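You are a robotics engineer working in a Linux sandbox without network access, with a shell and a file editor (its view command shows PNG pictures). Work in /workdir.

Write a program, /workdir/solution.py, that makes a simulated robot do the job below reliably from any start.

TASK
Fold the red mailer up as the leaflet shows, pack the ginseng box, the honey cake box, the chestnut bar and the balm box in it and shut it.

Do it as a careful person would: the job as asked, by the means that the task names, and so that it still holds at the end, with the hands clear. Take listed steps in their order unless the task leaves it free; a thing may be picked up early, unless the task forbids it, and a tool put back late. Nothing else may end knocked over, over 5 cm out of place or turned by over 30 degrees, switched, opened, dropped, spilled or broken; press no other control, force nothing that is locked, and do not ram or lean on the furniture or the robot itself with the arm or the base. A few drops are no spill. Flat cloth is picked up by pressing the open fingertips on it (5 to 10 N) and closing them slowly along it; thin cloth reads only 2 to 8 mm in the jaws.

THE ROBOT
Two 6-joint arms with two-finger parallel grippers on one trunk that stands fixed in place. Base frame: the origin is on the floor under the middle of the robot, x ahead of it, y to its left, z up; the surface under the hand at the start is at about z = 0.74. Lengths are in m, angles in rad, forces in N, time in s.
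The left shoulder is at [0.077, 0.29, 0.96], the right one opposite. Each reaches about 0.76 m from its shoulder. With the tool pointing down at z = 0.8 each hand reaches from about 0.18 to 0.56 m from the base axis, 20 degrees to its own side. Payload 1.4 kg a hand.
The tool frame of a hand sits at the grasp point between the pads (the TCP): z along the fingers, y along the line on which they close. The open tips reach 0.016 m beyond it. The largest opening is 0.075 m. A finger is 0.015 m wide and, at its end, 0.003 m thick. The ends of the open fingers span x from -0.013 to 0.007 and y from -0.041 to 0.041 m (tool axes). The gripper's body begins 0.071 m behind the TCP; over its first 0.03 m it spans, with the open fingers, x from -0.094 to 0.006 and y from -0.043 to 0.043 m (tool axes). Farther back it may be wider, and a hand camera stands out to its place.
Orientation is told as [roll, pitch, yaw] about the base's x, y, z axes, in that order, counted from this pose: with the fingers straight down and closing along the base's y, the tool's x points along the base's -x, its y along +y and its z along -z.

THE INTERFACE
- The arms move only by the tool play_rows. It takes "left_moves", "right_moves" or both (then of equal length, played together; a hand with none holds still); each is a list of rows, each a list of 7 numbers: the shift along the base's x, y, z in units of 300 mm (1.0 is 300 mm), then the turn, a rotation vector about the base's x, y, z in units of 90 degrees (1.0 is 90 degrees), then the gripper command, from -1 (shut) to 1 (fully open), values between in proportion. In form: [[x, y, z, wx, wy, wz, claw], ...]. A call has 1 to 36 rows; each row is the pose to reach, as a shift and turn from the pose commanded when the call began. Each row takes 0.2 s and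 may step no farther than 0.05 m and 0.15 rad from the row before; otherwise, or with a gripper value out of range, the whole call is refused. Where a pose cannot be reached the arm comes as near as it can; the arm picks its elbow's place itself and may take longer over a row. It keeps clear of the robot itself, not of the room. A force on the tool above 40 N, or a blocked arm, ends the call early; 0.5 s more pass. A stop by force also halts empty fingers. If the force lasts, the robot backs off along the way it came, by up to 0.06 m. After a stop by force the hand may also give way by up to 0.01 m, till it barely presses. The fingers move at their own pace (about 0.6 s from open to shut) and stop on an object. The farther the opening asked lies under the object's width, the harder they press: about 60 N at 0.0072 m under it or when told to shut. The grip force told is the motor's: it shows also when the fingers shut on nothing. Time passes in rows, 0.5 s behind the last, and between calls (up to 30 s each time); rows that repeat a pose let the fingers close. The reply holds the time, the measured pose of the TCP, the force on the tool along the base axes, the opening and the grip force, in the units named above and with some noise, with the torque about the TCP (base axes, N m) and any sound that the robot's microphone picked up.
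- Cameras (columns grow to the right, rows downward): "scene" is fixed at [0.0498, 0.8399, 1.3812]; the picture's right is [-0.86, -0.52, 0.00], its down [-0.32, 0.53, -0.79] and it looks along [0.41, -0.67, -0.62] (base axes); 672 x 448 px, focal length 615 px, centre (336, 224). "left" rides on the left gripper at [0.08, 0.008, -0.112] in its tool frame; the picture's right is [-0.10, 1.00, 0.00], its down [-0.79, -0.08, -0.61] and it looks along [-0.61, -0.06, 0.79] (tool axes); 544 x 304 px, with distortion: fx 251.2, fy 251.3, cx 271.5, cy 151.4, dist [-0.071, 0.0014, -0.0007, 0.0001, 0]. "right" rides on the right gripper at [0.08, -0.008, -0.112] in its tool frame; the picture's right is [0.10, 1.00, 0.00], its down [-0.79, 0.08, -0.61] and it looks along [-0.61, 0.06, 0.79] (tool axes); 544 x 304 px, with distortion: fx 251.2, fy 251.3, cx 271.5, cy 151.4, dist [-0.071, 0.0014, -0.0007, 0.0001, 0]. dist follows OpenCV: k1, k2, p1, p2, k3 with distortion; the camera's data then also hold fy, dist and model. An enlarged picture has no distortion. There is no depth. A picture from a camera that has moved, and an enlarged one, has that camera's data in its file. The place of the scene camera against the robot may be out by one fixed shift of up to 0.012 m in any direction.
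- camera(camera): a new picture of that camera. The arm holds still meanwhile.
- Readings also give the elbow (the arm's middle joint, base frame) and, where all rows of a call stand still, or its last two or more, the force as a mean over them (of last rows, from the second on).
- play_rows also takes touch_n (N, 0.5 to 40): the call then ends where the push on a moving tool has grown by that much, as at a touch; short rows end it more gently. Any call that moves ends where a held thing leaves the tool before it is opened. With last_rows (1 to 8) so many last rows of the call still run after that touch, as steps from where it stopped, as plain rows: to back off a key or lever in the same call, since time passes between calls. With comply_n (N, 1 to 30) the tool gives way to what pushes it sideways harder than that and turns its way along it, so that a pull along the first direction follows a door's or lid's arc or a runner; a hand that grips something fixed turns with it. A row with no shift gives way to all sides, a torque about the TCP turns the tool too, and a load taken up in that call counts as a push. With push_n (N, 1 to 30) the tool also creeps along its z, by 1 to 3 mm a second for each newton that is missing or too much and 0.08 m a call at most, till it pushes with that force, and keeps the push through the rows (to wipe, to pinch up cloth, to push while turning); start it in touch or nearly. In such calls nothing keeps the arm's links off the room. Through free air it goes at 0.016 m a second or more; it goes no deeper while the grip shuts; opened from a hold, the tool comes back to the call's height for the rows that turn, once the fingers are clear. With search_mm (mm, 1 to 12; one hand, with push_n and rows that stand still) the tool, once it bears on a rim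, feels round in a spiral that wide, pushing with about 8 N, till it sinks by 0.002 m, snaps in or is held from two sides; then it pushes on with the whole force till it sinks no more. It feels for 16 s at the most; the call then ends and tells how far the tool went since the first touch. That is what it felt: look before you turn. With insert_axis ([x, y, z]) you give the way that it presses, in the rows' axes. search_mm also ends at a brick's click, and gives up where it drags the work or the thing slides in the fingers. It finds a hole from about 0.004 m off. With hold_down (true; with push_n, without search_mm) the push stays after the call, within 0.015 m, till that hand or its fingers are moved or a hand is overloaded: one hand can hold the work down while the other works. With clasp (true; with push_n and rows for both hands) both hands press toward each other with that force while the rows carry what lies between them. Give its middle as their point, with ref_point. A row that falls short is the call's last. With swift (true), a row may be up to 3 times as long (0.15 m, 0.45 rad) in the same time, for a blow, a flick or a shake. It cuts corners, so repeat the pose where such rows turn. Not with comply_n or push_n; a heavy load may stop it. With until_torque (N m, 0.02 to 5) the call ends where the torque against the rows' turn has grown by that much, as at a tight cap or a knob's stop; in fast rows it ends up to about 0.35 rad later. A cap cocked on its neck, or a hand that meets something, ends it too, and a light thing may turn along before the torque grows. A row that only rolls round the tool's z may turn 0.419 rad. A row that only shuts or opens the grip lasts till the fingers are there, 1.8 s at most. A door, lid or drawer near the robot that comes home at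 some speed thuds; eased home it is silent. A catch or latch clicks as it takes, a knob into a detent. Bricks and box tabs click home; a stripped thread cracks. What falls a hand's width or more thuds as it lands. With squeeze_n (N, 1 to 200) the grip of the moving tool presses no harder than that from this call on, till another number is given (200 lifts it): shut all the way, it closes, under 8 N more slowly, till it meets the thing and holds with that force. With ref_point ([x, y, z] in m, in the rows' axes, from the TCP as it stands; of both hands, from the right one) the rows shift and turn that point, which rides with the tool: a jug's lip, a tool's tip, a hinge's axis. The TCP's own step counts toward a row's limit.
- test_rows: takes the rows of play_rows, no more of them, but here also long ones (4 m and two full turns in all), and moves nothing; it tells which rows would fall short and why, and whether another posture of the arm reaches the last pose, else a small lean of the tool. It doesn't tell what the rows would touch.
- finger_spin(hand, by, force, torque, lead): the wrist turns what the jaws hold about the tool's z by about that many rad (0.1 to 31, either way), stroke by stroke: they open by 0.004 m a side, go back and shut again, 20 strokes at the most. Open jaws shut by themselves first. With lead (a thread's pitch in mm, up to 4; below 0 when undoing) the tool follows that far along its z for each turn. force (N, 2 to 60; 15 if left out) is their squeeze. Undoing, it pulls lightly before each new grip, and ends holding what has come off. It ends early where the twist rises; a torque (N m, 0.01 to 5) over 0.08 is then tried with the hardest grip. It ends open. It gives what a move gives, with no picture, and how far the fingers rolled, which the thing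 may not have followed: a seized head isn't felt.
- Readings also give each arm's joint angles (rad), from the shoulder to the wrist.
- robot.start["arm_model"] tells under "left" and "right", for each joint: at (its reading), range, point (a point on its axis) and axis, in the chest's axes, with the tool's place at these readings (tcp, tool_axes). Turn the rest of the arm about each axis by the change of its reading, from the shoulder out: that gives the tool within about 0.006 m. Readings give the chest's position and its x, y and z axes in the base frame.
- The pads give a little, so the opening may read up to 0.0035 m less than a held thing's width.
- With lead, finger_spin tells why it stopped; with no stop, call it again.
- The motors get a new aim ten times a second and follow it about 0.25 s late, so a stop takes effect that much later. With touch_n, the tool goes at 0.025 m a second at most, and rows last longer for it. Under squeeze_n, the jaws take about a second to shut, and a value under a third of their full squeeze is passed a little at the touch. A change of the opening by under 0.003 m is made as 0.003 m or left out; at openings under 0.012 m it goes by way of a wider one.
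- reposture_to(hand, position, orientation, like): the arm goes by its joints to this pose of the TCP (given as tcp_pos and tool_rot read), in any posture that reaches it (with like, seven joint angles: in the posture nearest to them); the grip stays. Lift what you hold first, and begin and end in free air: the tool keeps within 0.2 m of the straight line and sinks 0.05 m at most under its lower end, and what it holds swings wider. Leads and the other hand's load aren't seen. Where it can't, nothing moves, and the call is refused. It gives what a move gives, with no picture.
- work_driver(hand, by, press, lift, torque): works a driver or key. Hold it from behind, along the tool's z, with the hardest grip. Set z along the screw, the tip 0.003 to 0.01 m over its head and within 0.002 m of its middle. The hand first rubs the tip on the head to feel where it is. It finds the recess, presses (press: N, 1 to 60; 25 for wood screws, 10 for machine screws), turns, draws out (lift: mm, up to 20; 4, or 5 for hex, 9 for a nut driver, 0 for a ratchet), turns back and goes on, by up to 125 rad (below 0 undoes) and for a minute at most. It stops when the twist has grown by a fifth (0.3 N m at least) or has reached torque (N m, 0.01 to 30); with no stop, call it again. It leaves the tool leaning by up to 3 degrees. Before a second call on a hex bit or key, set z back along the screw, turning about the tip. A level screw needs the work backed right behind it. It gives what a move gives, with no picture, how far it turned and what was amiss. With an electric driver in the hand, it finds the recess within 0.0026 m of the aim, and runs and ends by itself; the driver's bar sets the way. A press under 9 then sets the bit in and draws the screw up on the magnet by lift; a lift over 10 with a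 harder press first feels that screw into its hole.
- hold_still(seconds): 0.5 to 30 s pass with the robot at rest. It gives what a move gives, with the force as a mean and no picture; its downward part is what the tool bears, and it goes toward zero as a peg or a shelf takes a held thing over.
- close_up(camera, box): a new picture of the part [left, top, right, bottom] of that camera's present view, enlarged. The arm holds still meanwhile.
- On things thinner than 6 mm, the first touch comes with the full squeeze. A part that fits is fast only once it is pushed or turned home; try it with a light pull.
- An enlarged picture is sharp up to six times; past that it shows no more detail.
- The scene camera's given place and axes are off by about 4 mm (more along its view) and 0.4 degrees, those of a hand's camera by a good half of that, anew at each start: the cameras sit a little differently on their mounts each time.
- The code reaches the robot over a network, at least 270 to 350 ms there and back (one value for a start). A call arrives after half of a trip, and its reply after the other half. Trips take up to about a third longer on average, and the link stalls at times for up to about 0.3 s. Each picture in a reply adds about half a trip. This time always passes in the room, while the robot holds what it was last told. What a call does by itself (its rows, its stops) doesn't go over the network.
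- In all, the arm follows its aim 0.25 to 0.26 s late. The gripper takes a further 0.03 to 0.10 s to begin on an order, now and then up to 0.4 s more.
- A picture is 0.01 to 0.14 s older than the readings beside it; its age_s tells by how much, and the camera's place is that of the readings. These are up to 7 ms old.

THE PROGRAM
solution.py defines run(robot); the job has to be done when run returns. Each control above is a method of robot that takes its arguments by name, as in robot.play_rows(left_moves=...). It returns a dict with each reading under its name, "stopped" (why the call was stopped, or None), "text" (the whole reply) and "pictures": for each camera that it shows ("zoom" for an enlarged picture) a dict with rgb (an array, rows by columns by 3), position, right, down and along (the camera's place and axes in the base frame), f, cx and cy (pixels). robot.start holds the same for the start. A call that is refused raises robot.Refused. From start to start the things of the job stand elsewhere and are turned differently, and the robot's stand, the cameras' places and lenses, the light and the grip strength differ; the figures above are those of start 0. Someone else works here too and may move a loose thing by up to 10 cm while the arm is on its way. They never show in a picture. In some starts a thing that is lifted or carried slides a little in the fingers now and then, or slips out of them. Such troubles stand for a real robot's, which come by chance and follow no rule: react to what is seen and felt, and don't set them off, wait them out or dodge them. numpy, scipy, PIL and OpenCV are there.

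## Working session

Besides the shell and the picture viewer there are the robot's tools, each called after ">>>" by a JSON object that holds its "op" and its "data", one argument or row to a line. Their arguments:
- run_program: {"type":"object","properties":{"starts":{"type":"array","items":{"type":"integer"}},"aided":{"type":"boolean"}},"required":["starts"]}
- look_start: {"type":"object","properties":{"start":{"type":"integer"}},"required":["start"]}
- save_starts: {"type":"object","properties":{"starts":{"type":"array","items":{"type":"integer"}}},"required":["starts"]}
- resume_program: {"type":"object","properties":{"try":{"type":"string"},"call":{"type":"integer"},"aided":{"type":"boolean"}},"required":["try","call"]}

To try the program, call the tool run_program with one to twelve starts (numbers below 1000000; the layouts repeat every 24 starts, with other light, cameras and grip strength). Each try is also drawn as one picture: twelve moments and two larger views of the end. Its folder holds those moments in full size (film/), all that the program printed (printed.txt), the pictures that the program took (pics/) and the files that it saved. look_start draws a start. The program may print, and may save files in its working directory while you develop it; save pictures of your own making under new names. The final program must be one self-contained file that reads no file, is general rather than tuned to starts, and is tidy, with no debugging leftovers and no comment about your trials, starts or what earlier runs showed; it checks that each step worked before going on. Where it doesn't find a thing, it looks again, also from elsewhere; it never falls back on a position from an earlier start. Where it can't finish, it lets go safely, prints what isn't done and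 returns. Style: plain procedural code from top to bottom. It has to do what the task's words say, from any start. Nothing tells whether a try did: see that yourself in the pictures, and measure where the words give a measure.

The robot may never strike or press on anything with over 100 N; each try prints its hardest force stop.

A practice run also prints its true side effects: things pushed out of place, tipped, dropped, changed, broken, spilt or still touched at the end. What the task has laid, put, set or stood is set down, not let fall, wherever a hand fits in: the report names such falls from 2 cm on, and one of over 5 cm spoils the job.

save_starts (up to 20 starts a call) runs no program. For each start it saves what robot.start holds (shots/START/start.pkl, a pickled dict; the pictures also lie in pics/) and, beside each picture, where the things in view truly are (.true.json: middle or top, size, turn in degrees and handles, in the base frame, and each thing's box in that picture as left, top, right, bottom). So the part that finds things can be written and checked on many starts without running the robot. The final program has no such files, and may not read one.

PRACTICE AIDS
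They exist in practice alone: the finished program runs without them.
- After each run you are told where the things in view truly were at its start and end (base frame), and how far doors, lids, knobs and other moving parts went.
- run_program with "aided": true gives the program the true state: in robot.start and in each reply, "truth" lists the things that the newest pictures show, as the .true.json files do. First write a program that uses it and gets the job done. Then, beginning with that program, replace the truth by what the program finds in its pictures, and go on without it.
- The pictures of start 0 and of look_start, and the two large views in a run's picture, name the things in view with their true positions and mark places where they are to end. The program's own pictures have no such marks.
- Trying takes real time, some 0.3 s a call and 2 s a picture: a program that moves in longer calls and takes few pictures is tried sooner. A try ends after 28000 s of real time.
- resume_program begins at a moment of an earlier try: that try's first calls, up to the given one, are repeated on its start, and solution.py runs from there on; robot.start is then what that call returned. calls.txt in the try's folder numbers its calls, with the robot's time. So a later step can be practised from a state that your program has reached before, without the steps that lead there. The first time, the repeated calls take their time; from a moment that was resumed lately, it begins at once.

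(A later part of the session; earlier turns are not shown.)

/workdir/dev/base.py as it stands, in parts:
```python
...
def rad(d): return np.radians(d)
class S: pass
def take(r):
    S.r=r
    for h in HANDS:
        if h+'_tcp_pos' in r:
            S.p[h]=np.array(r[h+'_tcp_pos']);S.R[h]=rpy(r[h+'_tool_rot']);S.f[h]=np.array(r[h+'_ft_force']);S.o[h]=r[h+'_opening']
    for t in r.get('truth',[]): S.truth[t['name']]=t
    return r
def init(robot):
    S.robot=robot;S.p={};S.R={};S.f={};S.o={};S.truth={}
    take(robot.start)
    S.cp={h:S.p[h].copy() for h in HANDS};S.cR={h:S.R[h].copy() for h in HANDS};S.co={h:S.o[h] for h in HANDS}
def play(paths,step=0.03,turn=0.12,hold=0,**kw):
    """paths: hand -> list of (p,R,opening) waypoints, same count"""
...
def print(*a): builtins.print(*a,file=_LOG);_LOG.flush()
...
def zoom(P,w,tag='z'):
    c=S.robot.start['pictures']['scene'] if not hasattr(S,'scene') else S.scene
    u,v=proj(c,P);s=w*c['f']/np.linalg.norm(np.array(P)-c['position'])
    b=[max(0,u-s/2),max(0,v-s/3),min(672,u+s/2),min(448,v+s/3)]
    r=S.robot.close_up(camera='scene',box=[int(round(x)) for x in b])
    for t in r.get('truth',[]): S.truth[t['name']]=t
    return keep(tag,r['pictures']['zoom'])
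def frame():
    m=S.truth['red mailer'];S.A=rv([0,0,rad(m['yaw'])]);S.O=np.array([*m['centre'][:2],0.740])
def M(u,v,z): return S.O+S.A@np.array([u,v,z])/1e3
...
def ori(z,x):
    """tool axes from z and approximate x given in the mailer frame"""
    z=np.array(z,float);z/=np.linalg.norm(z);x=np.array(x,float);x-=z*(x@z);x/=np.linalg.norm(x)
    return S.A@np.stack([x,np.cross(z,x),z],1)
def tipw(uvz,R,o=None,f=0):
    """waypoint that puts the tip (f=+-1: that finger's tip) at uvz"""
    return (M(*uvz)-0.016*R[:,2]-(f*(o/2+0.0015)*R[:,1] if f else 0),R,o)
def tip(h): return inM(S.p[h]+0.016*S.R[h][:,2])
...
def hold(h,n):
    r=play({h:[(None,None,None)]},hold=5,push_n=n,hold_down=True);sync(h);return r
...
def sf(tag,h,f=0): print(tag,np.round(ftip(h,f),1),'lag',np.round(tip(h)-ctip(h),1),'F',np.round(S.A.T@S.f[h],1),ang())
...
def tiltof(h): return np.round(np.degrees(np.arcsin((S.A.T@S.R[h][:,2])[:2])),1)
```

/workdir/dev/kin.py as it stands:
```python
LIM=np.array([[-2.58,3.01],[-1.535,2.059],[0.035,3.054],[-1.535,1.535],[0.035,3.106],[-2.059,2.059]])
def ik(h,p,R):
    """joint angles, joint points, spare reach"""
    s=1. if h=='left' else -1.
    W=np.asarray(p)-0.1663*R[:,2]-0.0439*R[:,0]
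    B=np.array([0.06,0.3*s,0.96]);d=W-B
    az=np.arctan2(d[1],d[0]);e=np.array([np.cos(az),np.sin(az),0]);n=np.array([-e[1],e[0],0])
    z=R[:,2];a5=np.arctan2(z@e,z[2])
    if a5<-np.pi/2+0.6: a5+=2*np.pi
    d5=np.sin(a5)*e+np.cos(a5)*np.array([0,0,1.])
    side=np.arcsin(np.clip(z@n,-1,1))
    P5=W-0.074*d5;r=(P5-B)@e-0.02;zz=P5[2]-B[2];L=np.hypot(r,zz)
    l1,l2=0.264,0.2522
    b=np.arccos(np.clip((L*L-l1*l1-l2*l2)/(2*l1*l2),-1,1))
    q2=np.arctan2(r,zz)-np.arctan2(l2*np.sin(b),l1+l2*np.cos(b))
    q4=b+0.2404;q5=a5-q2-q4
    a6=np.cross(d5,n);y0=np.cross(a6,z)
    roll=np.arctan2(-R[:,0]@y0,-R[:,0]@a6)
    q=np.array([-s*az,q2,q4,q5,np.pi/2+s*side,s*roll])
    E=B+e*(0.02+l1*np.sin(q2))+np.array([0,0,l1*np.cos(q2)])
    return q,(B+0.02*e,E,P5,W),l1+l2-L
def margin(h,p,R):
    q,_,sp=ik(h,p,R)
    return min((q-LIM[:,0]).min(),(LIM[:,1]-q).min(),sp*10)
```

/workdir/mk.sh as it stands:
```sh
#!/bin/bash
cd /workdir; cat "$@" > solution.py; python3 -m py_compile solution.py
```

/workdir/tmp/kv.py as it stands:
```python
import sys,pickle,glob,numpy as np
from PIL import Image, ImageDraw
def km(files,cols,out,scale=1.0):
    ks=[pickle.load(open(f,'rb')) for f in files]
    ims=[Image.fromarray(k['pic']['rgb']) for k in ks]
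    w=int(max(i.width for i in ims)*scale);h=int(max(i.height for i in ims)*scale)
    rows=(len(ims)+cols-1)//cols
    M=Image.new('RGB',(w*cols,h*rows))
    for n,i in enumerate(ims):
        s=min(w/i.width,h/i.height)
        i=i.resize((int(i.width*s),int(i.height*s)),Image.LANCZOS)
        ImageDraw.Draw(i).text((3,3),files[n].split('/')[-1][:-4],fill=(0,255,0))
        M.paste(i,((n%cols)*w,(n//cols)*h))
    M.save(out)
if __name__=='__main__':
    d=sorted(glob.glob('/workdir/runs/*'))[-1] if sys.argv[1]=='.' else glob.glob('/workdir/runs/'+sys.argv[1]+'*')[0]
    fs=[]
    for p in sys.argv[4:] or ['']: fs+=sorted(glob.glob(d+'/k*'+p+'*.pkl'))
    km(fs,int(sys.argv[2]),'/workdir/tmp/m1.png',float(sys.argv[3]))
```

View /workdir/start0/pics/000_scene.png

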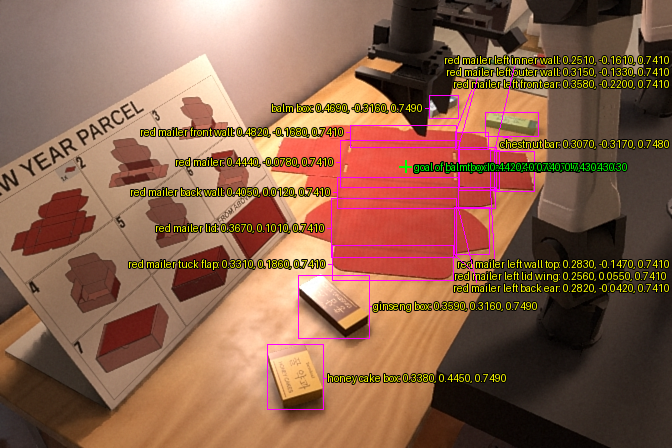

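```bash
cd /workdir && python3 - <<'E'
import json
T={}
for s in range(24):
    t=json.load(open(f'shots/{s}/pics/'+sorted(f for f in __import__('os').listdir(f'shots/{s}/pics') if 'scene.true' in f)[0]))
    t=t if isinstance(t,list) else t.get('things',t)
    m=[x for x in t if x['name']=='red mailer'][0]
    T[s]=(round(m['centre'][0],3),round(m['centre'][1],3),round(m['yaw']))
print(T)
open('dev/which.py','w').write("LAY=%r\ndef which():\n    m=S.truth['red mailer'];return min(LAY,key=lambda s:np.hypot(LAY[s][0]-m['centre'][0],LAY[s][1]-m['centre'][1])+abs(LAY[s][2]-m['yaw'])*0.003)\n"%T)
E
cat > dev/e5.py <<'E'
def best(h,uvz,z,x):
    c=[ori(z,np.array(x)*s) for s in (1,-1)]
    return max(c,key=lambda R:margin(h,tipw(uvz,R)[0],R))
def flift(h,hinge,out,r,tilt,over,top,name):
    hinge=np.array(hinge,float);out=np.array(out,float)
    R=best(h,(*(hinge+out*r),0),[*(-out*np.tan(rad(tilt))),-1],[out[1],-out[0],0])
    def P(a,rr,z0): return tipw((*(hinge+out*rr*np.cos(rad(a))),z0+rr*np.sin(rad(a))),R,0)
    play({h:[P(0,r+14,40),P(0,r+10,9)]},step=0.045,turn=0.14)
    play({h:[P(0,r+10,-10)]},touch_n=2,step=0.003)
    z0=tip(h)[2]+0.5;sf('table',h)
    play({h:[P(0,r+3-over,z0)]},step=0.006);sf('edge',h)
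    for aa in ((3,6),(10,15),(20,25,30),(35,40,top)):
        play({h:[P(a,r+3-over,z0) for a in aa]},step=0.012);sf(f'arc{aa}',h)
    return z0,R
def run(robot):
    init(robot);frame();s=which();print('start',s)
    if s in(23,18):
        hp=(30,-85) if s==23 else (60,0)
        Rr=ori([-0.3,0,-1],[0,-1,0])
        play({'right':[tipw((*hp,12),Rr,0.0)],'left':[tipw((-140,-60,90),ori([0,0,-1],[0,-1,0]),0)]},step=0.045,turn=0.14)
        play({'right':[tipw((*hp,-10),Rr,0.0)]},touch_n=4);hold('right',22)
        name,hinge,r={18:('left outer wall',(-108.3,0),132),23:('left front ear',(-105,-92),60)}[s]
        z0,R0=flift('left',hinge,(-1,0),r,10,13,48,name)
        def P(a,rr,t): return tipw((hinge[0]-rr*np.cos(rad(a)),hinge[1],z0+rr*np.sin(rad(a))),ori([np.tan(rad(t)),0,-1],S.A.T@R0[:,0]),0)
        play({'left':[P(12,r+10,30),P(8,r*0.8,55),P(30,52,55),P(60,52,50)]},step=0.02);sf('60','left')
        for top,w in (((90,0),(90,10),(90,30),(90,0),(120,0),(120,30)) if s==23 else ((90,0),(90,0),(90,0),(90,0),(110,0),(110,0),(110,20))):
            play({'left':[P(a,52,50) for a in list(range(60,top,15))+[top]]},step=0.02);sf(f'arc{top}','left')
            if w: take(robot.hold_still(seconds=w));sf(f'held{w}','left')
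            play({'left':[P(a,52,50) for a in list(range(top-15,25,-15))+[25]]},step=0.025);sf(f'back','left')
        take(robot.hold_still(seconds=10));sf('later','left')
        return
    if s==14:
        Rr=best('right',(30,95,0),[-0.2,0,-1],[1,0,0])
        play({'right':[tipw((30,95,12),Rr,0.0)],'left':[tipw((-60,-140,90),ori([0,0,-1],[-1,0,0]),0)]},step=0.045,turn=0.14)
        play({'right':[tipw((30,95,-10),Rr,0.0)]},touch_n=4);hold('right',22)
        z0,R0=flift('left',(22,66.5),(0,-1),196,8,13,45,'back wall')
        zoom(M(0,0,60),0.6)
        play({'left':[tipw((22,-150,130),R0,0)]});sf('off','left')
        zoom(M(0,0,60),0.6)
        play({'right':[tipw((30,95,60),Rr,0.0)]});sf('rel','left')
        zoom(M(0,0,60),0.6)
        return
    Rr=best('right',(-20,40,0),[-0.2,0,-1],[1,0,0])
    play({'right':[tipw((-20,40,12),Rr,0.0)],'left':[tipw((-60,-140,90),ori([0,0,-1],[-1,0,0]),0)]},step=0.045,turn=0.14)
    play({'right':[tipw((-20,40,-10),Rr,0.0)]},touch_n=4);hold('right',27)
    h='left';R=best(h,(-25,-130,0),[0,np.tan(rad(14)),-1],[1,0,0])
    play({h:[tipw((-25,-143,30),R,0),tipw((-25,-139,9),R,0)]})
    play({h:[tipw((-25,-139,-10),R,0)]},touch_n=2,step=0.003);z0=tip(h)[2]+0.5;sf('table',h)
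    play({h:[tipw((-25,-124,z0),R,0)]},step=0.006);sf('edge',h)
    ax=[float(x) for x in S.A@np.array([0,1,0.])]
    r=play({h:[(None,None,None)]},hold=12,push_n=6,insert_axis=ax);sf('push',h);print(r['text'][:600],tiltof(h))
    for k in range(4):
        r=play({h:[(S.cp[h]+[0,0,0.008],None,None)]},step=0.002,push_n=6,insert_axis=ax);sf('up',h);print(tiltof(h))
    zoom(M(0,-100,30),0.3)
E
./mk.sh dev/base.py dev/kin.py dev/which.py dev/e5.py
```

```text
{0: (0.444, -0.078, 23), 1: (0.386, -0.005, -101), 2: (0.298, -0.003, -77), 3: (0.404, 0.015, -120), 4: (0.437, 0.072, -101), 5: (0.389, 0.006, -77), 6: (0.454, -0.11, -108), 7: (0.368, 0.07, -109), 8: (0.316, 0.038, -99), 9: (0.415, -0.005, -101), 10: (0.379, -0.14, -61), 11: (0.357, 0.045, -99), 12: (0.324, -0.07, -90), 13: (0.409, -0.024, -96), 14: (0.371, -0.005, -87), 15: (0.431, -0.093, -108), 16: (0.4, -0.083, -106), 17: (0.433, 0.107, -122), 18: (0.317, -0.143, -85), 19: (0.399, 0.034, -106), 20: (0.408, 0.043, -106), 21: (0.476, -0.199, -114), 22: (0.392, -0.242, -74), 23: (0.379, -0.133, -90)}
```

>>> {"op": "run_program", "data": {
  "starts": [23,18,14,9],
  "aided": true
}}

```text
start 23: the program ran to its end; ended at 126 s after 27 calls; force stops 0; side effects: new year box front is still touched; picture: runs/015_start23/film.png
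truly, at the start (base frame, m): red mailer middle [0.379, -0.133, 0.741], turned -90.0 degrees; ginseng box middle [0.355, 0.356, 0.749], turned 90.0 degrees; red mailer inside top [0.383, -0.133, 0.743], turned -90.0 degrees; honey cake box middle [0.354, 0.199, 0.749], turned -59.0 degrees; chestnut bar middle [0.264, -0.462, 0.748], turned 177.0 degrees; balm box middle [0.574, -0.396, 0.749], turned -15.0 degrees; red mailer left front ear middle [0.283, 0.002, 0.741], turned to -0.0 degrees (shut 90.0, open 0.0); red mailer right wall top middle [0.379, -0.307, 0.741], turned to 0.0 degrees (shut 90.0, open 0.0); red mailer right inner wall middle [0.379, -0.342, 0.741], turned to 0.0 degrees (shut 90.0, open 0.0); red mailer right outer wall middle [0.379, -0.273, 0.741], turned to 0.0 degrees (shut 90.0, open 0.0); red mailer left outer wall middle [0.379, 0.007, 0.741], turned to 0.0 degrees (shut 90.0, open 0.0); red mailer left wall top middle [0.38, 0.042, 0.741], turned to 0.0 degrees (shut 90.0, open 0.0); red mailer right front ear middle [0.283, -0.267, 0.741], turned to -0.0 degrees (shut 90.0, open 0.0); red mailer left inner wall middle [0.38, 0.077, 0.741], turned to 0.0 degrees (shut 90.0, open 0.0); red mailer right back ear middle [0.476, -0.267, 0.741], turned to 0.0 degrees (shut 90.0, open 0.0); red mailer front wall middle [0.282, -0.132, 0.741], turned to 0.0 degrees (shut 90.0, open 0.0)
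truly, at the end (base frame, m): red mailer middle [0.379, -0.131, 0.742], turned -90.0 degrees; ginseng box middle [0.355, 0.356, 0.749], turned 90.0 degrees; red mailer inside top [0.383, -0.131, 0.743], turned -90.0 degrees; honey cake box middle [0.354, 0.199, 0.749], turned -59.0 degrees; balm box middle [0.574, -0.396, 0.749], turned -15.0 degrees; red mailer left front ear middle [0.282, 0.004, 0.746], turned to 7.8 degrees (shut 90.0, open 0.0); red mailer front wall middle [0.281, -0.131, 0.741], turned to 0.0 degrees (shut 90.0, open 0.0); red mailer left wall top middle [0.379, 0.044, 0.742], turned to -0.0 degrees (shut 90.0, open 0.0); red mailer right front ear middle [0.282, -0.265, 0.742], turned to 0.0 degrees (shut 90.0, open 0.0); red mailer left outer wall middle [0.379, 0.009, 0.742], turned to 0.0 degrees (shut 90.0, open 0.0); red mailer left inner wall middle [0.379, 0.079, 0.742], turned to -0.0 degrees (shut 90.0, open 0.0); red mailer right outer wall middle [0.379, -0.271, 0.742], turned to 0.0 degrees (shut 90.0, open 0.0); red mailer right wall top middle [0.379, -0.305, 0.742], turned to -0.0 degrees (shut 90.0, open 0.0); red mailer back wall middle [0.477, -0.131, 0.742], turned to -0.0 degrees (shut 90.0, open 0.0); red mailer right inner wall middle [0.379, -0.34, 0.742], turned to -0.0 degrees (shut 90.0, open 0.0); red mailer left back ear middle [0.476, 0.004, 0.742], turned to -0.0 degrees (shut 90.0, open 0.0)
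truly, parts that move: red mailer left front ear turns from 90 (shut) to 0 (open) degrees: -0 at the start, -0 to 29.9 on the way, 7.8 at the end; red mailer right wall top turns from 90 (shut) to 0 (open) degrees: 0 at the start, 0 to 0 on the way, -0 at the end; red mailer right inner wall turns from 90 (shut) to 0 (open) degrees: 0 at the start, 0 to 0 on the way, -0 at the end; red mailer right outer wall turns from 90 (shut) to 0 (open) degrees: 0 at the start, 0 to 0 on the way, 0 at the end; red mailer left outer wall turns from 90 (shut) to 0 (open) degrees: 0 at the start, 0 to 0 on the way, 0 at the end; red mailer left wall top turns from 90 (shut) to 0 (open) degrees: 0 at the start, 0 to 0 on the way, -0 at the end; red mailer right front ear turns from 90 (shut) to 0 (open) degrees: -0 at the start, -0 to -0 on the way, 0 at the end; red mailer left inner wall turns from 90 (shut) to 0 (open) degrees: 0 at the start, 0 to 0 on the way, -0 at the end

start 18: the program ran to its end; ended at 79 s after 27 calls; force stops 0; side effects: new year box is still touched; picture: runs/015_start18/film.png
truly, at the start (base frame, m): red mailer middle [0.317, -0.143, 0.741], turned -85.0 degrees; ginseng box middle [0.324, 0.3, 0.749], turned 167.0 degrees; red mailer inside top [0.321, -0.142, 0.743], turned -85.0 degrees; honey cake box middle [0.441, 0.139, 0.749], turned 179.0 degrees; chestnut bar middle [0.555, -0.375, 0.748], turned -54.0 degrees; balm box middle [0.381, -0.444, 0.749], turned 13.0 degrees; red mailer right outer wall middle [0.329, -0.282, 0.741], turned to 0.0 degrees (shut 90.0, open 0.0); red mailer right front ear middle [0.232, -0.285, 0.741], turned to -0.0 degrees (shut 90.0, open 0.0); red mailer right wall top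 middle [0.331, -0.317, 0.741], turned to 0.0 degrees (shut 90.0, open 0.0); red mailer right inner wall middle [0.334, -0.351, 0.741], turned to 0.0 degrees (shut 90.0, open 0.0); red mailer right back ear middle [0.425, -0.269, 0.741], turned to 0.0 degrees (shut 90.0, open 0.0); red mailer front wall middle [0.22, -0.151, 0.741], turned to 0.0 degrees (shut 90.0, open 0.0); red mailer back wall middle [0.415, -0.135, 0.741], turned to -0.0 degrees (shut 90.0, open 0.0); red mailer right lid wing middle [0.522, -0.247, 0.741], turned to 0.0 degrees (shut 90.0, open 0.0); red mailer left front ear middle [0.209, -0.016, 0.741], turned to -0.0 degrees (shut 90.0, open 0.0); red mailer lid middle [0.511, -0.127, 0.741], turned to -0.0 degrees (shut 90.0, open 0.0)
truly, at the end (base frame, m): red mailer middle [0.316, -0.142, 0.741], turned -85.0 degrees; ginseng box middle [0.324, 0.3, 0.749], turned 167.0 degrees; red mailer inside top [0.32, -0.141, 0.743], turned -85.0 degrees; honey cake box middle [0.441, 0.139, 0.749], turned 179.0 degrees; chestnut bar middle [0.555, -0.375, 0.748], turned -54.0 degrees; balm box middle [0.381, -0.444, 0.749], turned 13.0 degrees; red mailer left wall top middle [0.302, 0.033, 0.742], turned to 0.3 degrees (shut 90.0, open 0.0); red mailer left outer wall middle [0.305, -0.002, 0.742], turned to 0.6 degrees (shut 90.0, open 0.0); red mailer left inner wall middle [0.299, 0.067, 0.743], turned to 0.1 degrees (shut 90.0, open 0.0); red mailer right outer wall middle [0.328, -0.281, 0.742], turned to 0.0 degrees (shut 90.0, open 0.0); red mailer left back ear middle [0.402, 0.001, 0.742], turned to 0.0 degrees (shut 90.0, open 0.0); red mailer right wall top middle [0.33, -0.316, 0.742], turned to -0.0 degrees (shut 90.0, open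 0.0); red mailer left front ear middle [0.209, -0.015, 0.742], turned to -0.0 degrees (shut 90.0, open 0.0); red mailer right back ear middle [0.424, -0.268, 0.742], turned to 0.0 degrees (shut 90.0, open 0.0); red mailer right front ear middle [0.231, -0.284, 0.742], turned to 0.0 degrees (shut 90.0, open 0.0); red mailer back wall middle [0.414, -0.134, 0.741], turned to 0.0 degrees (shut 90.0, open 0.0)
truly, parts that move: red mailer right outer wall turns from 90 (shut) to 0 (open) degrees: 0 at the start, 0 to 0 on the way, 0 at the end; red mailer right front ear turns from 90 (shut) to 0 (open) degrees: -0 at the start, -0 to -0 on the way, 0 at the end; red mailer right wall top turns from 90 (shut) to 0 (open) degrees: 0 at the start, 0 to 0 on the way, -0 at the end; red mailer right inner wall turns from 90 (shut) to 0 (open) degrees: 0 at the start, 0 to 0 on the way, -0 at the end; red mailer right back ear turns from 90 (shut) to 0 (open) degrees: 0 at the start, 0 to 0 on the way, 0 at the end; red mailer front wall turns from 90 (shut) to 0 (open) degrees: 0 at the start, 0 to 0 on the way, 0 at the end; red mailer back wall turns from 90 (shut) to 0 (open) degrees: -0 at the start, -0 to -0 on the way, 0 at the end; red mailer right lid wing turns from 90 (shut) to 0 (open) degrees: 0 at the start, 0 to 0 on the way, 0 at the end

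start 14: the program ran to its end; ended at 20 s after 15 calls; force stops 0; side effects: none; picture: runs/015_start14/film.png
truly, at the start (base frame, m): red mailer middle [0.371, -0.005, 0.741], turned -87.0 degrees; ginseng box middle [0.35, 0.323, 0.749], turned 115.0 degrees; red mailer inside top [0.374, -0.004, 0.743], turned -87.0 degrees; honey cake box middle [0.474, 0.348, 0.749], turned -3.0 degrees; chestnut bar middle [0.419, -0.356, 0.748], turned -17.0 degrees; balm box middle [0.591, -0.282, 0.749], turned -93.0 degrees; red mailer right front ear middle [0.281, -0.144, 0.741], turned to -0.0 degrees (shut 90.0, open 0.0); red mailer left front ear middle [0.267, 0.125, 0.741], turned to -0.0 degrees (shut 90.0, open 0.0); red mailer left outer wall middle [0.363, 0.135, 0.741], turned to 0.0 degrees (shut 90.0, open 0.0); red mailer right outer wall middle [0.378, -0.144, 0.741], turned to 0.0 degrees (shut 90.0, open 0.0); red mailer left wall top middle [0.361, 0.17, 0.741], turned to 0.0 degrees (shut 90.0, open 0.0); red mailer right wall top middle [0.38, -0.179, 0.741], turned to 0.0 degrees (shut 90.0, open 0.0); red mailer left inner wall middle [0.359, 0.204, 0.741], turned to 0.0 degrees (shut 90.0, open 0.0); red mailer right inner wall middle [0.382, -0.214, 0.741], turned to 0.0 degrees (shut 90.0, open 0.0); red mailer front wall middle [0.273, -0.01, 0.741], turned to 0.0 degrees (shut 90.0, open 0.0); red mailer left back ear middle [0.46, 0.135, 0.741], turned to 0.0 degrees (shut 90.0, open 0.0)
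truly, at the end (base frame, m): red mailer middle [0.373, -0.004, 0.742], turned -87.0 degrees; ginseng box middle [0.35, 0.323, 0.749], turned 115.0 degrees; red mailer inside top [0.377, -0.004, 0.743], turned -87.0 degrees; honey cake box middle [0.474, 0.348, 0.749], turned -3.0 degrees; chestnut bar middle [0.419, -0.356, 0.748], turned -17.0 degrees; balm box middle [0.591, -0.282, 0.749], turned -93.0 degrees; red mailer front wall middle [0.275, -0.009, 0.742], turned to 0.9 degrees (shut 90.0, open 0.0); red mailer back wall middle [0.471, 0.001, 0.742], turned to -0.0 degrees (shut 90.0, open 0.0); red mailer right back ear middle [0.476, -0.134, 0.742], turned to 0.1 degrees (shut 90.0, open 0.0); red mailer lid middle [0.567, 0.005, 0.742], turned to 0.0 degrees (shut 90.0, open 0.0); red mailer right front ear middle [0.282, -0.143, 0.742], turned to -0.1 degrees (shut 90.0, open 0.0); red mailer right lid wing middle [0.574, -0.115, 0.742], turned to 0.2 degrees (shut 90.0, open 0.0); red mailer right outer wall middle [0.379, -0.144, 0.742], turned to 0.1 degrees (shut 90.0, open 0.0); red mailer left front ear middle [0.27, 0.126, 0.742], turned to -0.1 degrees (shut 90.0, open 0.0); red mailer right wall top middle [0.381, -0.179, 0.742], turned to -0.0 degrees (shut 90.0, open 0.0); red mailer right inner wall middle [0.383, -0.213, 0.742], turned to -0.0 degrees (shut 90.0, open 0.0)
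truly, parts that move: red mailer right front ear turns from 90 (shut) to 0 (open) degrees: -0 at the start, -0.1 to -0 on the way, -0.1 at the end; red mailer left front ear turns from 90 (shut) to 0 (open) degrees: -0 at the start, -0.1 to -0 on the way, -0.1 at the end; red mailer left outer wall turns from 90 (shut) to 0 (open) degrees: 0 at the start, 0 to 0 on the way, -0 at the end; red mailer right outer wall turns from 90 (shut) to 0 (open) degrees: 0 at the start, 0 to 0.9 on the way, 0.1 at the end; red mailer left wall top turns from 90 (shut) to 0 (open) degrees: 0 at the start, 0 to 0 on the way, 0 at the end; red mailer right wall top turns from 90 (shut) to 0 (open) degrees: 0 at the start, 0 to 0 on the way, -0 at the end; red mailer left inner wall turns from 90 (shut) to 0 (open) degrees: 0 at the start, 0 to 0 on the way, 0 at the end; red mailer right inner wall turns from 90 (shut) to 0 (open) degrees: 0 at the start, 0 to 0 on the way, -0 at the end

start 9: the program ran to its end; ended at 22 s after 12 calls; force stops 0; side effects: none; picture: runs/015_start9/film.png
truly, at the start (base frame, m): red mailer middle [0.415, -0.005, 0.741], turned -101.0 degrees; ginseng box middle [0.297, 0.29, 0.749], turned 129.0 degrees; red mailer inside top [0.419, -0.006, 0.743], turned -101.0 degrees; honey cake box middle [0.5, 0.316, 0.749], turned 163.0 degrees; chestnut bar middle [0.397, -0.38, 0.748], turned -159.0 degrees; balm box middle [0.519, -0.28, 0.749], turned -86.0 degrees; red mailer left front ear middle [0.345, 0.145, 0.741], turned to -0.0 degrees (shut 90.0, open 0.0); red mailer left wall top middle [0.448, 0.166, 0.741], turned to 0.0 degrees (shut 90.0, open 0.0); red mailer left outer wall middle [0.441, 0.132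, 0.741], turned to 0.0 degrees (shut 90.0, open 0.0); red mailer left inner wall middle [0.454, 0.2, 0.741], turned to 0.0 degrees (shut 90.0, open 0.0); red mailer right front ear middle [0.295, -0.12, 0.741], turned to -0.0 degrees (shut 90.0, open 0.0); red mailer right wall top middle [0.382, -0.177, 0.741], turned to 0.0 degrees (shut 90.0, open 0.0); red mailer right outer wall middle [0.389, -0.143, 0.741], turned to 0.0 degrees (shut 90.0, open 0.0); red mailer right inner wall middle [0.376, -0.211, 0.741], turned to 0.0 degrees (shut 90.0, open 0.0); red mailer front wall middle [0.319, 0.013, 0.741], turned to 0.0 degrees (shut 90.0, open 0.0); red mailer left back ear middle [0.535, 0.109, 0.741], turned to 0.0 degrees (shut 90.0, open 0.0)
truly, at the end (base frame, m): red mailer middle [0.429, -0.007, 0.742], turned -102.0 degrees; ginseng box middle [0.297, 0.29, 0.749], turned 129.0 degrees; red mailer inside top [0.433, -0.008, 0.743], turned -102.0 degrees; honey cake box middle [0.5, 0.316, 0.749], turned 163.0 degrees; chestnut bar middle [0.397, -0.38, 0.748], turned -159.0 degrees; balm box middle [0.519, -0.28, 0.749], turned -86.0 degrees; red mailer front wall middle [0.333, 0.013, 0.742], turned to -0.0 degrees (shut 90.0, open 0.0); red mailer left front ear middle [0.362, 0.144, 0.742], turned to 0.0 degrees (shut 90.0, open 0.0); red mailer right outer wall middle [0.4, -0.144, 0.742], turned to 0.0 degrees (shut 90.0, open 0.0); red mailer left outer wall middle [0.458, 0.13, 0.742], turned to -0.0 degrees (shut 90.0, open 0.0); red mailer right front ear middle [0.307, -0.12, 0.742], turned to 0.0 degrees (shut 90.0, open 0.0); red mailer right wall top middle [0.393, -0.179, 0.742], turned to -0.0 degrees (shut 90.0, open 0.0); red mailer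 back wall middle [0.525, -0.028, 0.741], turned to 0.0 degrees (shut 90.0, open 0.0); red mailer left wall top middle [0.465, 0.164, 0.742], turned to -0.0 degrees (shut 90.0, open 0.0); red mailer right back ear middle [0.496, -0.159, 0.742], turned to 0.0 degrees (shut 90.0, open 0.0); red mailer right inner wall middle [0.386, -0.212, 0.742], turned to -0.0 degrees (shut 90.0, open 0.0)
truly, parts that move: red mailer left front ear turns from 90 (shut) to 0 (open) degrees: -0 at the start, -0 to -0 on the way, 0 at the end; red mailer left wall top turns from 90 (shut) to 0 (open) degrees: 0 at the start, 0 to 0 on the way, -0 at the end; red mailer left outer wall turns from 90 (shut) to 0 (open) degrees: 0 at the start, 0 to 0 on the way, -0 at the end; red mailer left inner wall turns from 90 (shut) to 0 (open) degrees: 0 at the start, 0 to 0 on the way, 0 at the end; red mailer right front ear turns from 90 (shut) to 0 (open) degrees: -0 at the start, -0 to -0 on the way, 0 at the end; red mailer right wall top turns from 90 (shut) to 0 (open) degrees: 0 at the start, 0 to 0 on the way, -0 at the end; red mailer right outer wall turns from 90 (shut) to 0 (open) degrees: 0 at the start, 0 to 0 on the way, 0 at the end; red mailer right inner wall turns from 90 (shut) to 0 (open) degrees: 0 at the start, 0 to 0 on the way, -0 at the end
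```

```bash
cd /workdir && for s in 23 18 14 9; do cut -c1-170 runs/015_start$s/log.txt | head -14; done; python3 tmp/kv.py 015_start9 1 1
```

```text
start 23
STOPPED stopped in row 1 (right hand): the force on the tool changed by as muc []
STOPPED stopped in row 5 (left hand): the force on the tool changed by as much []
table [-175.7  -92.4    1.9] lag [0. 0. 0.] F [-0.5  0.5  1.4]  | M [-1.  0.  2.] -90.0 tilt 0
edge [-167.8  -93.7    1.6] lag [-12.8  -1.7  -0.8] F [-5.1  1.3  6.4]  | M [-1.  0.  2.] -90.0 tilt 0
arc(3, 6) [-167.7  -93.7    4. ] lag [-13.   -1.7  -3.6] F [-2.3  2.3 -0.3] lfe=1 | M [-1.  0.  2.] -90.0 tilt 0
arc(10, 15) [-167.1  -93.6   10.7] lag [-13.8  -1.6  -4.7] F [-4.2  1.4 -0.5] lfe=7 | M [-1.  0.  2.] -90.0 tilt 0
arc(20, 25, 30) [-164.3  -94.1   22.8] lag [-16.   -2.1  -4.6] F [-4.5  1.2  0.2] lfe=18 | M [-1.  0.  2.] -90.0 tilt 0
arc(35, 40, 48) [-159.2  -94.4   34.5] lag [-20.7  -2.4  -5.1] F [-4.8  1.3  0.3] lfe=30 | M [-1.  0.  2.] -90.0 tilt 0
60 [-130.7  -93.3   47.3] lag [ 0.3 -1.3 -0.1] F [ 0.5  0.3 -0.8] lfe=8 | M [-1.  0.  2.] -90.0 tilt 0
arc90 [-104.8  -93.3   54.3] lag [ 0.2 -1.3 -0.1] F [-0.6 -0.5 -0.3] lfe=8 | M [-1.  0.  2.] -90.0 tilt 0
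back [-151.5  -92.9   24.4] lag [ 0.6 -0.9 -0. ] F [ 0.1  0.1 -0.5] lfe=8 | M [-1.  0.  2.] -90.0 tilt 0
arc90 [-105.   -93.1   53.9] lag [-0.  -1.1 -0.5] F [-0.6 -0.7 -0.2] lfe=8 | M [-1.  0.  2.] -90.0 tilt 0
held10 [-104.8  -92.9   54. ] lag [ 0.2 -0.9 -0.4] F [ 0.4 -0.8  0.5] lfe=8 | M [-1.  0.  2.] -90.0 tilt 0
start 18
STOPPED stopped in row 1 (right hand): the force on the tool changed by as muc []
STOPPED stopped in row 4 (left hand): the force on the tool changed by as much []
table [-251.7   -1.9    2. ] lag [0. 0. 0.] F [-0.8 -1.4  2.1]  | M [0. 0. 1.] -85.0 tilt 0
edge [-233.3    1.     2.3] lag [-3.   1.  -0.2] F [-1.4 -0.9  1.2]  | M [0. 0. 1.] -85.0 tilt 0
arc(3, 6) [-231.2    2.4   14.5] lag [-1.5  2.4 -0.8] F [ 1.1 -0.3  0. ] low=1 | M [0. 0. 1.] -85.0 tilt 0
arc(10, 15) [-227.     2.    33.8] lag [-0.8  2.  -0.3] F [-0.9  0.1 -2.1] low=1 | M [0. 0. 1.] -85.0 tilt 0
arc(20, 25, 30) [-213.9    0.6   63.5] lag [0.1 0.6 0. ] F [ 0.6  0.9 -0.3] low=1 | M [0. 0. 1.] -85.0 tilt 0
arc(35, 40, 48) [-188.4    0.8   93.5] lag [1.6 0.8 0.3] F [-0.6 -0.6 -1.6] low=1 | M [0. 0. 1.] -85.0 tilt 0
60 [-134.3   -0.1   46.5] lag [-0.  -0.1 -1.1] F [ 0.1 -0.6 -0.7] low=1 | M [0. 0. 1.] -85.0 tilt 0
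arc90 [-108.3    1.    56. ] lag [-0.   1.   1.5] F [-0.4 -0.6  0.8] low=1 | M [0. 0. 1.] -85.0 tilt 0
back [-154.8    1.8   25. ] lag [0.6 1.8 0.4] F [0.  0.2 0.6] low=1 | M [-1.  0.  1.] -85.0 tilt 0
arc90 [-106.1    0.2   56.6] lag [2.2 0.2 2.1] F [-0.6 -0.2 -0.9] low=1 | M [-1.  0.  1.] -85.0 tilt 0
back [-155.5    1.    26.5] lag [-0.   1.   1.9] F [-0.   0.6  0.1] low=1 | M [-1.  0.  1.] -85.0 tilt 0
start 14
STOPPED stopped in row 1 (right hand): the force on the tool changed by as muc []
STOPPED stopped in row 4 (left hand): the force on the tool changed by as much []
table [  22.7 -140.4    7.3] lag [0. 0. 0.] F [ 0.8 -0.2  1.3]  | M [0. 0. 2.] -87.0 tilt 0
edge [  20.9 -132.3    6.5] lag [ -1.1 -12.8  -1.4] F [-1.  -6.3  3.8]  | M [0. 0. 2.] -87.0 tilt 0
arc(3, 6) [  20.8 -131.5   22.7] lag [ -1.2 -13.   -4.6] F [ 0.4 -3.  -0.6] bw=4 fw=1 | M [0. 0. 6.] -87.0 tilt 4
STOPPED  ['left hand out of reach, approached as far as the arm can: row 2 (row 2: the arm would meet the other arm; short by 0.004 m and 0.0 rad)']
arc(10, 15) [  20.4 -129.9   32.9] lag [0. 0. 0.] F [ 0.5 -4.6 -0.3] bw=7 fw=2 row=1 | M [0. 0. 9.] -87.0 tilt 7
STOPPED  ['left hand out of reach, approached as far as the arm can: row 1 (row 1: the arm would meet the other arm; short by 0.01 m and 0.017 rad)']
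arc(20, 25, 30) [  20.3 -129.9   32.9] lag [0. 0. 0.] F [ 0.6 -4.1 -1.2] bw=7 fw=2 row=1 | M [0. 0. 9.] -87.0 tilt 7
STOPPED  ['left hand out of reach, approached as far as the arm can: row 1 (row 1: the arm would meet the other arm; short by 0.012 m and 0.0 rad)']
arc(35, 40, 45) [  20.3 -129.9   32.9] lag [0. 0. 0.] F [ 0.4 -4.2 -0.9] bw=7 fw=2 row=1 | M [0. 0. 9.] -87.0 tilt 7
STOPPED  ['left hand out of reach, approached as far as the arm can: row 1 (row 1: the arm would meet the other arm; short by 0.026 m and 0.017 rad)']
off [  20.3 -129.9   33. ] lag [0. 0. 0.] F [-0.5 -3.9 -1.4] bw=7 fw=2 row=1 | M [0. 0. 9.] -87.0 tilt 7
start 9
STOPPED  ['right hand out of reach, approached as far as the arm can: row 9 (row 9: the arm would meet the other arm; short by 0.023 m and 0.105 rad)']
STOPPED  ['right hand out of reach, approached as far as the arm can: row 1 (row 1: the arm would meet the other arm; short by 0.025 m and 0.105 rad)']
STOPPED  ["right hand out of reach, approached as far as the arm can: row 1 (row 1: the arm would meet the robot's body; short by 0.0 m and 0.0 rad)"]
STOPPED stopped in row 4 (left hand): the force on the tool changed by as much []
table [ -24.  -138.     4.3] lag [0. 0. 0.] F [ 1.3 -0.   1.3]  | M [0. 0. 1.] -101.0 tilt 0
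edge [ -25.6 -126.6    4.4] lag [-0.6 -2.6 -0.3] F [-1.3 -0.3  1.9]  | M [0. 5. 1.] -101.0 tilt 0
push [ -26.4 -125.     3.3] lag [-1.4 -1.  -1.5] F [ 2.4 -5.7  8.2]  | M [-0.  6.  2.] -101.0 tilt 0
t: 13.8
left_tcp_pos: [0.2943, 0.0453, 0.759]
left_tool_rot: [0.196, 0.003, -1.758]
left_ft_force: [-6.1, -1.3, 8.2]
left_mean force: [-5.2, -0.08, 7.14]
left_torque: [-0.06, 0.11, -0.04]
```

```bash
cd /workdir; sed -n 14,60p runs/015_start9/log.txt | cut -c1-170 | grep -v '^left_\|^right_' ; cat runs/015_start14/calls.txt | head -5 | cut -c1-300; python3 tmp/kv.py 015_start14 2 0.75; ls runs/015_start14 runs/015_start14/film
```

```text
right [-0.2 11.2]
up [ -23.2 -108.3   10.8] lag [ 1.8 15.7 -1.9] F [-0.2  0.2 -0.1]  | M [-1. 14.  2.] -102.0 tilt 0
[ 0.4 13.6]
up [-23.4 -92.1  19.8] lag [ 1.6 31.9 -1. ] F [-0.9 -0.3  0.8]  | M [-1. 14.  2.] -102.0 tilt 0
[ 0.3 14. ]
up [-24.7 -76.   27.4] lag [ 0.3 48.  -1.4] F [-0.4 -0.4  0.2]  | M [-1. 14.  2.] -102.0 tilt 0
[ 0.1 14.2]
up [-26.1 -63.9  35.2] lag [-1.1 60.1 -1.5] F [-1.1 -1.6  0.3]  | M [-1. 14.  2.] -102.0 tilt 0
[-0.4 13.6]
1 3.1 s play_rows
2 4.5 s play_rows
3 6.6 s play_rows
4 8.2 s play_rows
5 9.8 s play_rows
runs/015_start14:
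calls.txt
film
film.png
k001_z.pkl
k002_z.pkl
k003_z.pkl
log.txt
pics
printed.txt
solution.py

runs/015_start14/film:
00_0s.png
01_0s.png
02_7s.png
03_7s.png
04_7s.png
05_13s.png
06_13s.png
07_18s.png
08_18s.png
09_18s.png
10_20s.png
11_20s.png
```

View /workdir/runs/015_start14/film.png

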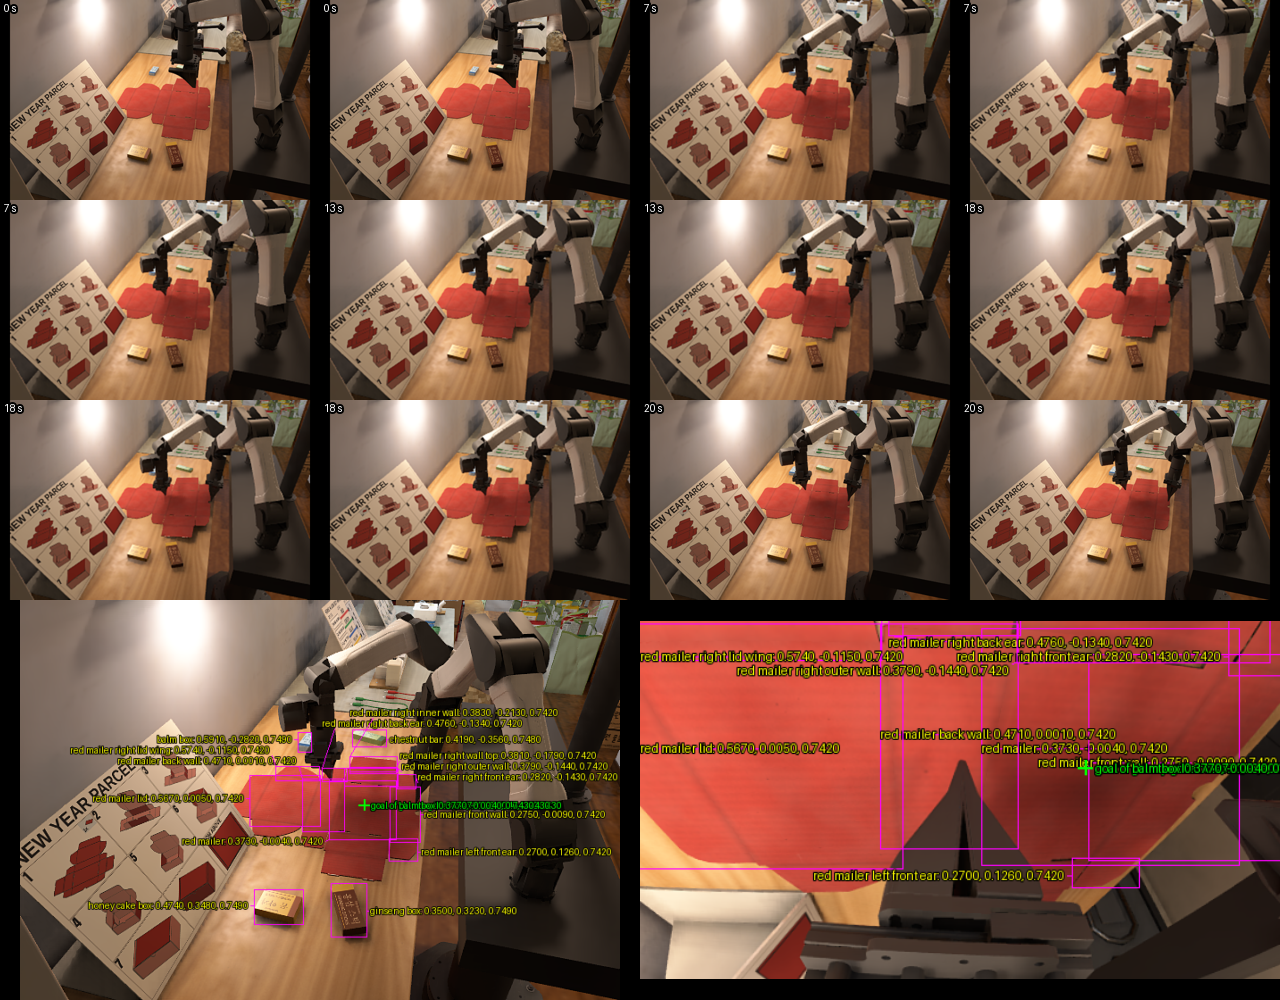

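```bash
cd /workdir && cat runs/014_start23/calls.txt | tr '\n' ';' | cut -c1-1200; echo; cut -c1-130 runs/014_start23/log.txt | grep -v '^\[' | tail -22
```

```text
1 1.9 s play_rows;2 2.3 s close_up;3 4.1 s play_rows;4 6.2 s play_rows;5 7.8 s play_rows;6 9.8 s play_rows;7 11.5 s play_rows;8 12.7 s play_rows;9 14.0 s play_rows;10 15.7 s play_rows;11 17.4 s play_rows;12 19.2 s play_rows;13 21.1 s play_rows;14 22.9 s play_rows;15 24.2 s play_rows;16 25.5 s play_rows;17 27.2 s play_rows;18 28.9 s play_rows;19 31.4 s play_rows;20 33.0 s play_rows;21 35.4 s play_rows;22 38.1 s play_rows;23 40.5 s play_rows;24 43.4 s play_rows;25 43.8 s close_up;26 46.9 s play_rows;27 49.9 s play_rows;28 55.7 s hold_still;29 58.6 s play_rows;30 58.9 s close_up;

STOPPED stopped in row 5 (left hand): the force on the tool changed by as much []
edge [-167.   -90.     1.7] lag [-18.7  -2.9  -3.9] F [-8.6  0.7  7.2]  | M [-1.  0.  2.] -90.0 tilt 0
arc(5,) [-166.6  -89.7    6.1] lag [-20.4  -0.7  -8.9] F [-4.7  1.6  0.7] lfe=3 | M [-1.  0.  2.] -90.0 tilt 0
arc(10,) [-166.   -89.5   12. ] lag [-20.4  -0.7  -9.1] F [-5.6  2.4  0.1] lfe=8 | M [-1.  0.  2.] -90.0 tilt 0
arc(15, 20) [-163.6  -89.5   21.8] lag [-20.5  -1.  -11.3] F [-7.   3.   1.1] lfe=18 | M [-1.  0.  2.] -90.0 tilt 0
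arc(30, 45) [-145.   -88.7   47.3] lag [ 0.1 -0.8 -1. ] F [0.6 1.4 0.6] lfe=2 | M [-1.  0.  2.] -90.0 tilt 0
STOPPED stopped in row 5 (left hand): the force on the tool changed by as much []
edge [-166.3  -89.5    2.1] lag [-25.3  -2.8  -5.4] F [-9.8  3.4 10.1] lfe=2 | M [-1.  0.  2.] -90.0 tilt 0
arc(5,) [-166.4  -89.1    6.4] lag [-27.3  -0.7 -10.7] F [-7.4  1.7  0.4] lfe=5 | M [-1.  0.  2.] -90.0 tilt 0
arc(10,) [-165.4  -89.    12.1] lag [-26.8  -0.8 -11.4] F [-7.1  2.1 -0.2] lfe=10 | M [-1.  0.  2.] -90.0 tilt 0
arc(15, 20) [-162.2  -89.8   24.1] lag [-25.8  -2.  -11.8] F [-9.2  1.5  2.8] lfe=23 | M [-1.  0.  2.] -90.0 tilt 0
arc(30, 45) [-148.   -88.9   45.7] lag [-4.1 -1.1 -3.2] F [-0.3  0.9 -0.8] lfe=48 | M [-1.  0.  2.] -90.0 tilt 0
90 [-106.8  -89.6   48.6] lag [-1.8 -1.6 -1.4] F [-1.9  0.9 -0.7] lfe=91 | M [-1.  0.  2.] -90.0 tilt 0
arc150 [-64.5 -89.9  25.7] lag [-1.1 -1.9 -0.3] F [-1.4 -0.4  1.1] lfe=154 | M [-1.  0.  2.] -90.0 tilt 0
back [-140.8  -87.3   37.1] lag [-0.5  0.7 -0.2] F [-0.  -0.3  0.8] lfe=79 | M [-1.  0.  2.] -90.0 tilt 0
arc170 [-59.2 -89.2  12. ] lag [-1.5 -1.2  1.7] F [-2.4 -0.6  3.9] lfe=172 | M [-1.  0.  2.] -90.0 tilt 0
back [-140.6  -87.7   38.5] lag [-0.3  0.3  1.2] F [ 0.4 -0.8  0.8] lfe=90 | M [-1.  0.  2.] -90.0 tilt 0
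arc195 [-60.8 -92.4   5.2] lag [-2.1 -4.4 15.6] F [-12.2   2.3  30. ] lfe=172 | M [-1.  0.  2.] -90.0 tilt 0
back [-141.3  -87.7   37.8] lag [-0.9  0.3  0.4] F [-0.1  0.9 -0.3] lfe=97 | M [-1.  0.  2.] -90.0 tilt 0
arc195 [-60.5 -92.8   5.5] lag [-1.9 -4.8 16. ] F [-12.2   3.3  30.2] lfe=172 | M [-1.  0.  2.] -90.0 tilt 0
held [-60.5 -92.9   5.5] lag [-1.9 -4.9 16. ] F [-12.3   2.9  32.6] lfe=172 | M [-1.  0.  2.] -90.0 tilt 0
back [-140.5  -87.9   38.2] lag [-0.2  0.1  0.9] F [-0.1 -0.5  0.1] lfe=103 | M [-1.  0.  2.] -90.0 tilt 0
```

```bash
cd /workdir && cat > dev/e6.py <<'E'
def run(robot):
    init(robot);frame();h='left';R=S.R[h]
    def P(a,rr=48): return tipw((-105-rr*np.cos(rad(a)),-88,2+rr*np.sin(rad(a))),R,0)
    for top,w in ((90,0),(90,0),(90,0),(90,15),(90,30),(90,0),(120,0),(120,0),(120,30)):
        play({h:[P(a) for a in list(range(60,top,15))+[top]]},step=0.02);sf(f'arc{top}',h)
        if w: take(robot.hold_still(seconds=w));sf(f'held{w}',h)
        play({h:[P(a) for a in list(range(top-15,30,-15))+[30]]},step=0.025);sf(f'back',h)
    take(robot.hold_still(seconds=20));sf('later',h)
E
./mk.sh dev/base.py dev/kin.py dev/e6.py
```

```text
(no output)
```

>>> {"op": "resume_program", "data": {
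  "try": "runs/014_start23",
  "call": 19,
  "aided": true
}}

```text
start 23: the program ran to its end; ended at 163 s after 22 calls; force stops 0; side effects: new year box front is still touched; picture: runs/016_start23/film.png
truly, at the start (base frame, m): red mailer middle [0.379, -0.133, 0.741], turned -90.0 degrees; ginseng box middle [0.355, 0.356, 0.749], turned 90.0 degrees; red mailer inside top [0.383, -0.133, 0.743], turned -90.0 degrees; honey cake box middle [0.354, 0.199, 0.749], turned -59.0 degrees; chestnut bar middle [0.264, -0.462, 0.748], turned 177.0 degrees; balm box middle [0.574, -0.396, 0.749], turned -15.0 degrees; red mailer left front ear middle [0.283, 0.002, 0.741], turned to -0.0 degrees (shut 90.0, open 0.0); red mailer right wall top middle [0.379, -0.307, 0.741], turned to 0.0 degrees (shut 90.0, open 0.0); red mailer right inner wall middle [0.379, -0.342, 0.741], turned to 0.0 degrees (shut 90.0, open 0.0); red mailer right outer wall middle [0.379, -0.273, 0.741], turned to 0.0 degrees (shut 90.0, open 0.0); red mailer left outer wall middle [0.379, 0.007, 0.741], turned to 0.0 degrees (shut 90.0, open 0.0); red mailer left wall top middle [0.38, 0.042, 0.741], turned to 0.0 degrees (shut 90.0, open 0.0); red mailer right front ear middle [0.283, -0.267, 0.741], turned to -0.0 degrees (shut 90.0, open 0.0); red mailer left inner wall middle [0.38, 0.077, 0.741], turned to 0.0 degrees (shut 90.0, open 0.0); red mailer right back ear middle [0.476, -0.267, 0.741], turned to 0.0 degrees (shut 90.0, open 0.0); red mailer front wall middle [0.282, -0.132, 0.741], turned to 0.0 degrees (shut 90.0, open 0.0)
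truly, at the end (base frame, m): red mailer middle [0.379, -0.13, 0.742], turned -90.0 degrees; ginseng box middle [0.355, 0.356, 0.749], turned 90.0 degrees; red mailer inside top [0.383, -0.13, 0.743], turned -90.0 degrees; honey cake box middle [0.354, 0.199, 0.749], turned -59.0 degrees; balm box middle [0.574, -0.396, 0.749], turned -15.0 degrees; red mailer front wall middle [0.281, -0.13, 0.741], turned to 0.0 degrees (shut 90.0, open 0.0); red mailer left front ear middle [0.282, -0.016, 0.77], turned to 72.9 degrees (shut 90.0, open 0.0); red mailer left outer wall middle [0.378, 0.01, 0.742], turned to 0.0 degrees (shut 90.0, open 0.0); red mailer left wall top middle [0.378, 0.045, 0.742], turned to -0.0 degrees (shut 90.0, open 0.0); red mailer right front ear middle [0.282, -0.265, 0.742], turned to 0.1 degrees (shut 90.0, open 0.0); red mailer left inner wall middle [0.378, 0.079, 0.742], turned to -0.0 degrees (shut 90.0, open 0.0); red mailer right outer wall middle [0.379, -0.27, 0.742], turned to 0.0 degrees (shut 90.0, open 0.0); red mailer right wall top middle [0.379, -0.305, 0.742], turned to -0.0 degrees (shut 90.0, open 0.0); red mailer back wall middle [0.477, -0.13, 0.742], turned to -0.1 degrees (shut 90.0, open 0.0); red mailer left back ear middle [0.475, 0.005, 0.742], turned to -0.0 degrees (shut 90.0, open 0.0); red mailer right inner wall middle [0.379, -0.339, 0.742], turned to -0.0 degrees (shut 90.0, open 0.0)
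truly, parts that move: red mailer left front ear turns from 90 (shut) to 0 (open) degrees: -0 at the start, -0 to 123.4 on the way, 72.9 at the end; red mailer right wall top turns from 90 (shut) to 0 (open) degrees: 0 at the start, 0 to 0 on the way, -0 at the end; red mailer right inner wall turns from 90 (shut) to 0 (open) degrees: 0 at the start, 0 to 0 on the way, -0 at the end; red mailer right outer wall turns from 90 (shut) to 0 (open) degrees: 0 at the start, 0 to 0 on the way, 0 at the end; red mailer left outer wall turns from 90 (shut) to 0 (open) degrees: 0 at the start, 0 to 0 on the way, 0 at the end; red mailer left wall top turns from 90 (shut) to 0 (open) degrees: 0 at the start, 0 to 0 on the way, -0 at the end; red mailer right front ear turns from 90 (shut) to 0 (open) degrees: -0 at the start, -0 to 0.1 on the way, 0.1 at the end; red mailer left inner wall turns from 90 (shut) to 0 (open) degrees: 0 at the start, 0 to 0 on the way, -0 at the end
```

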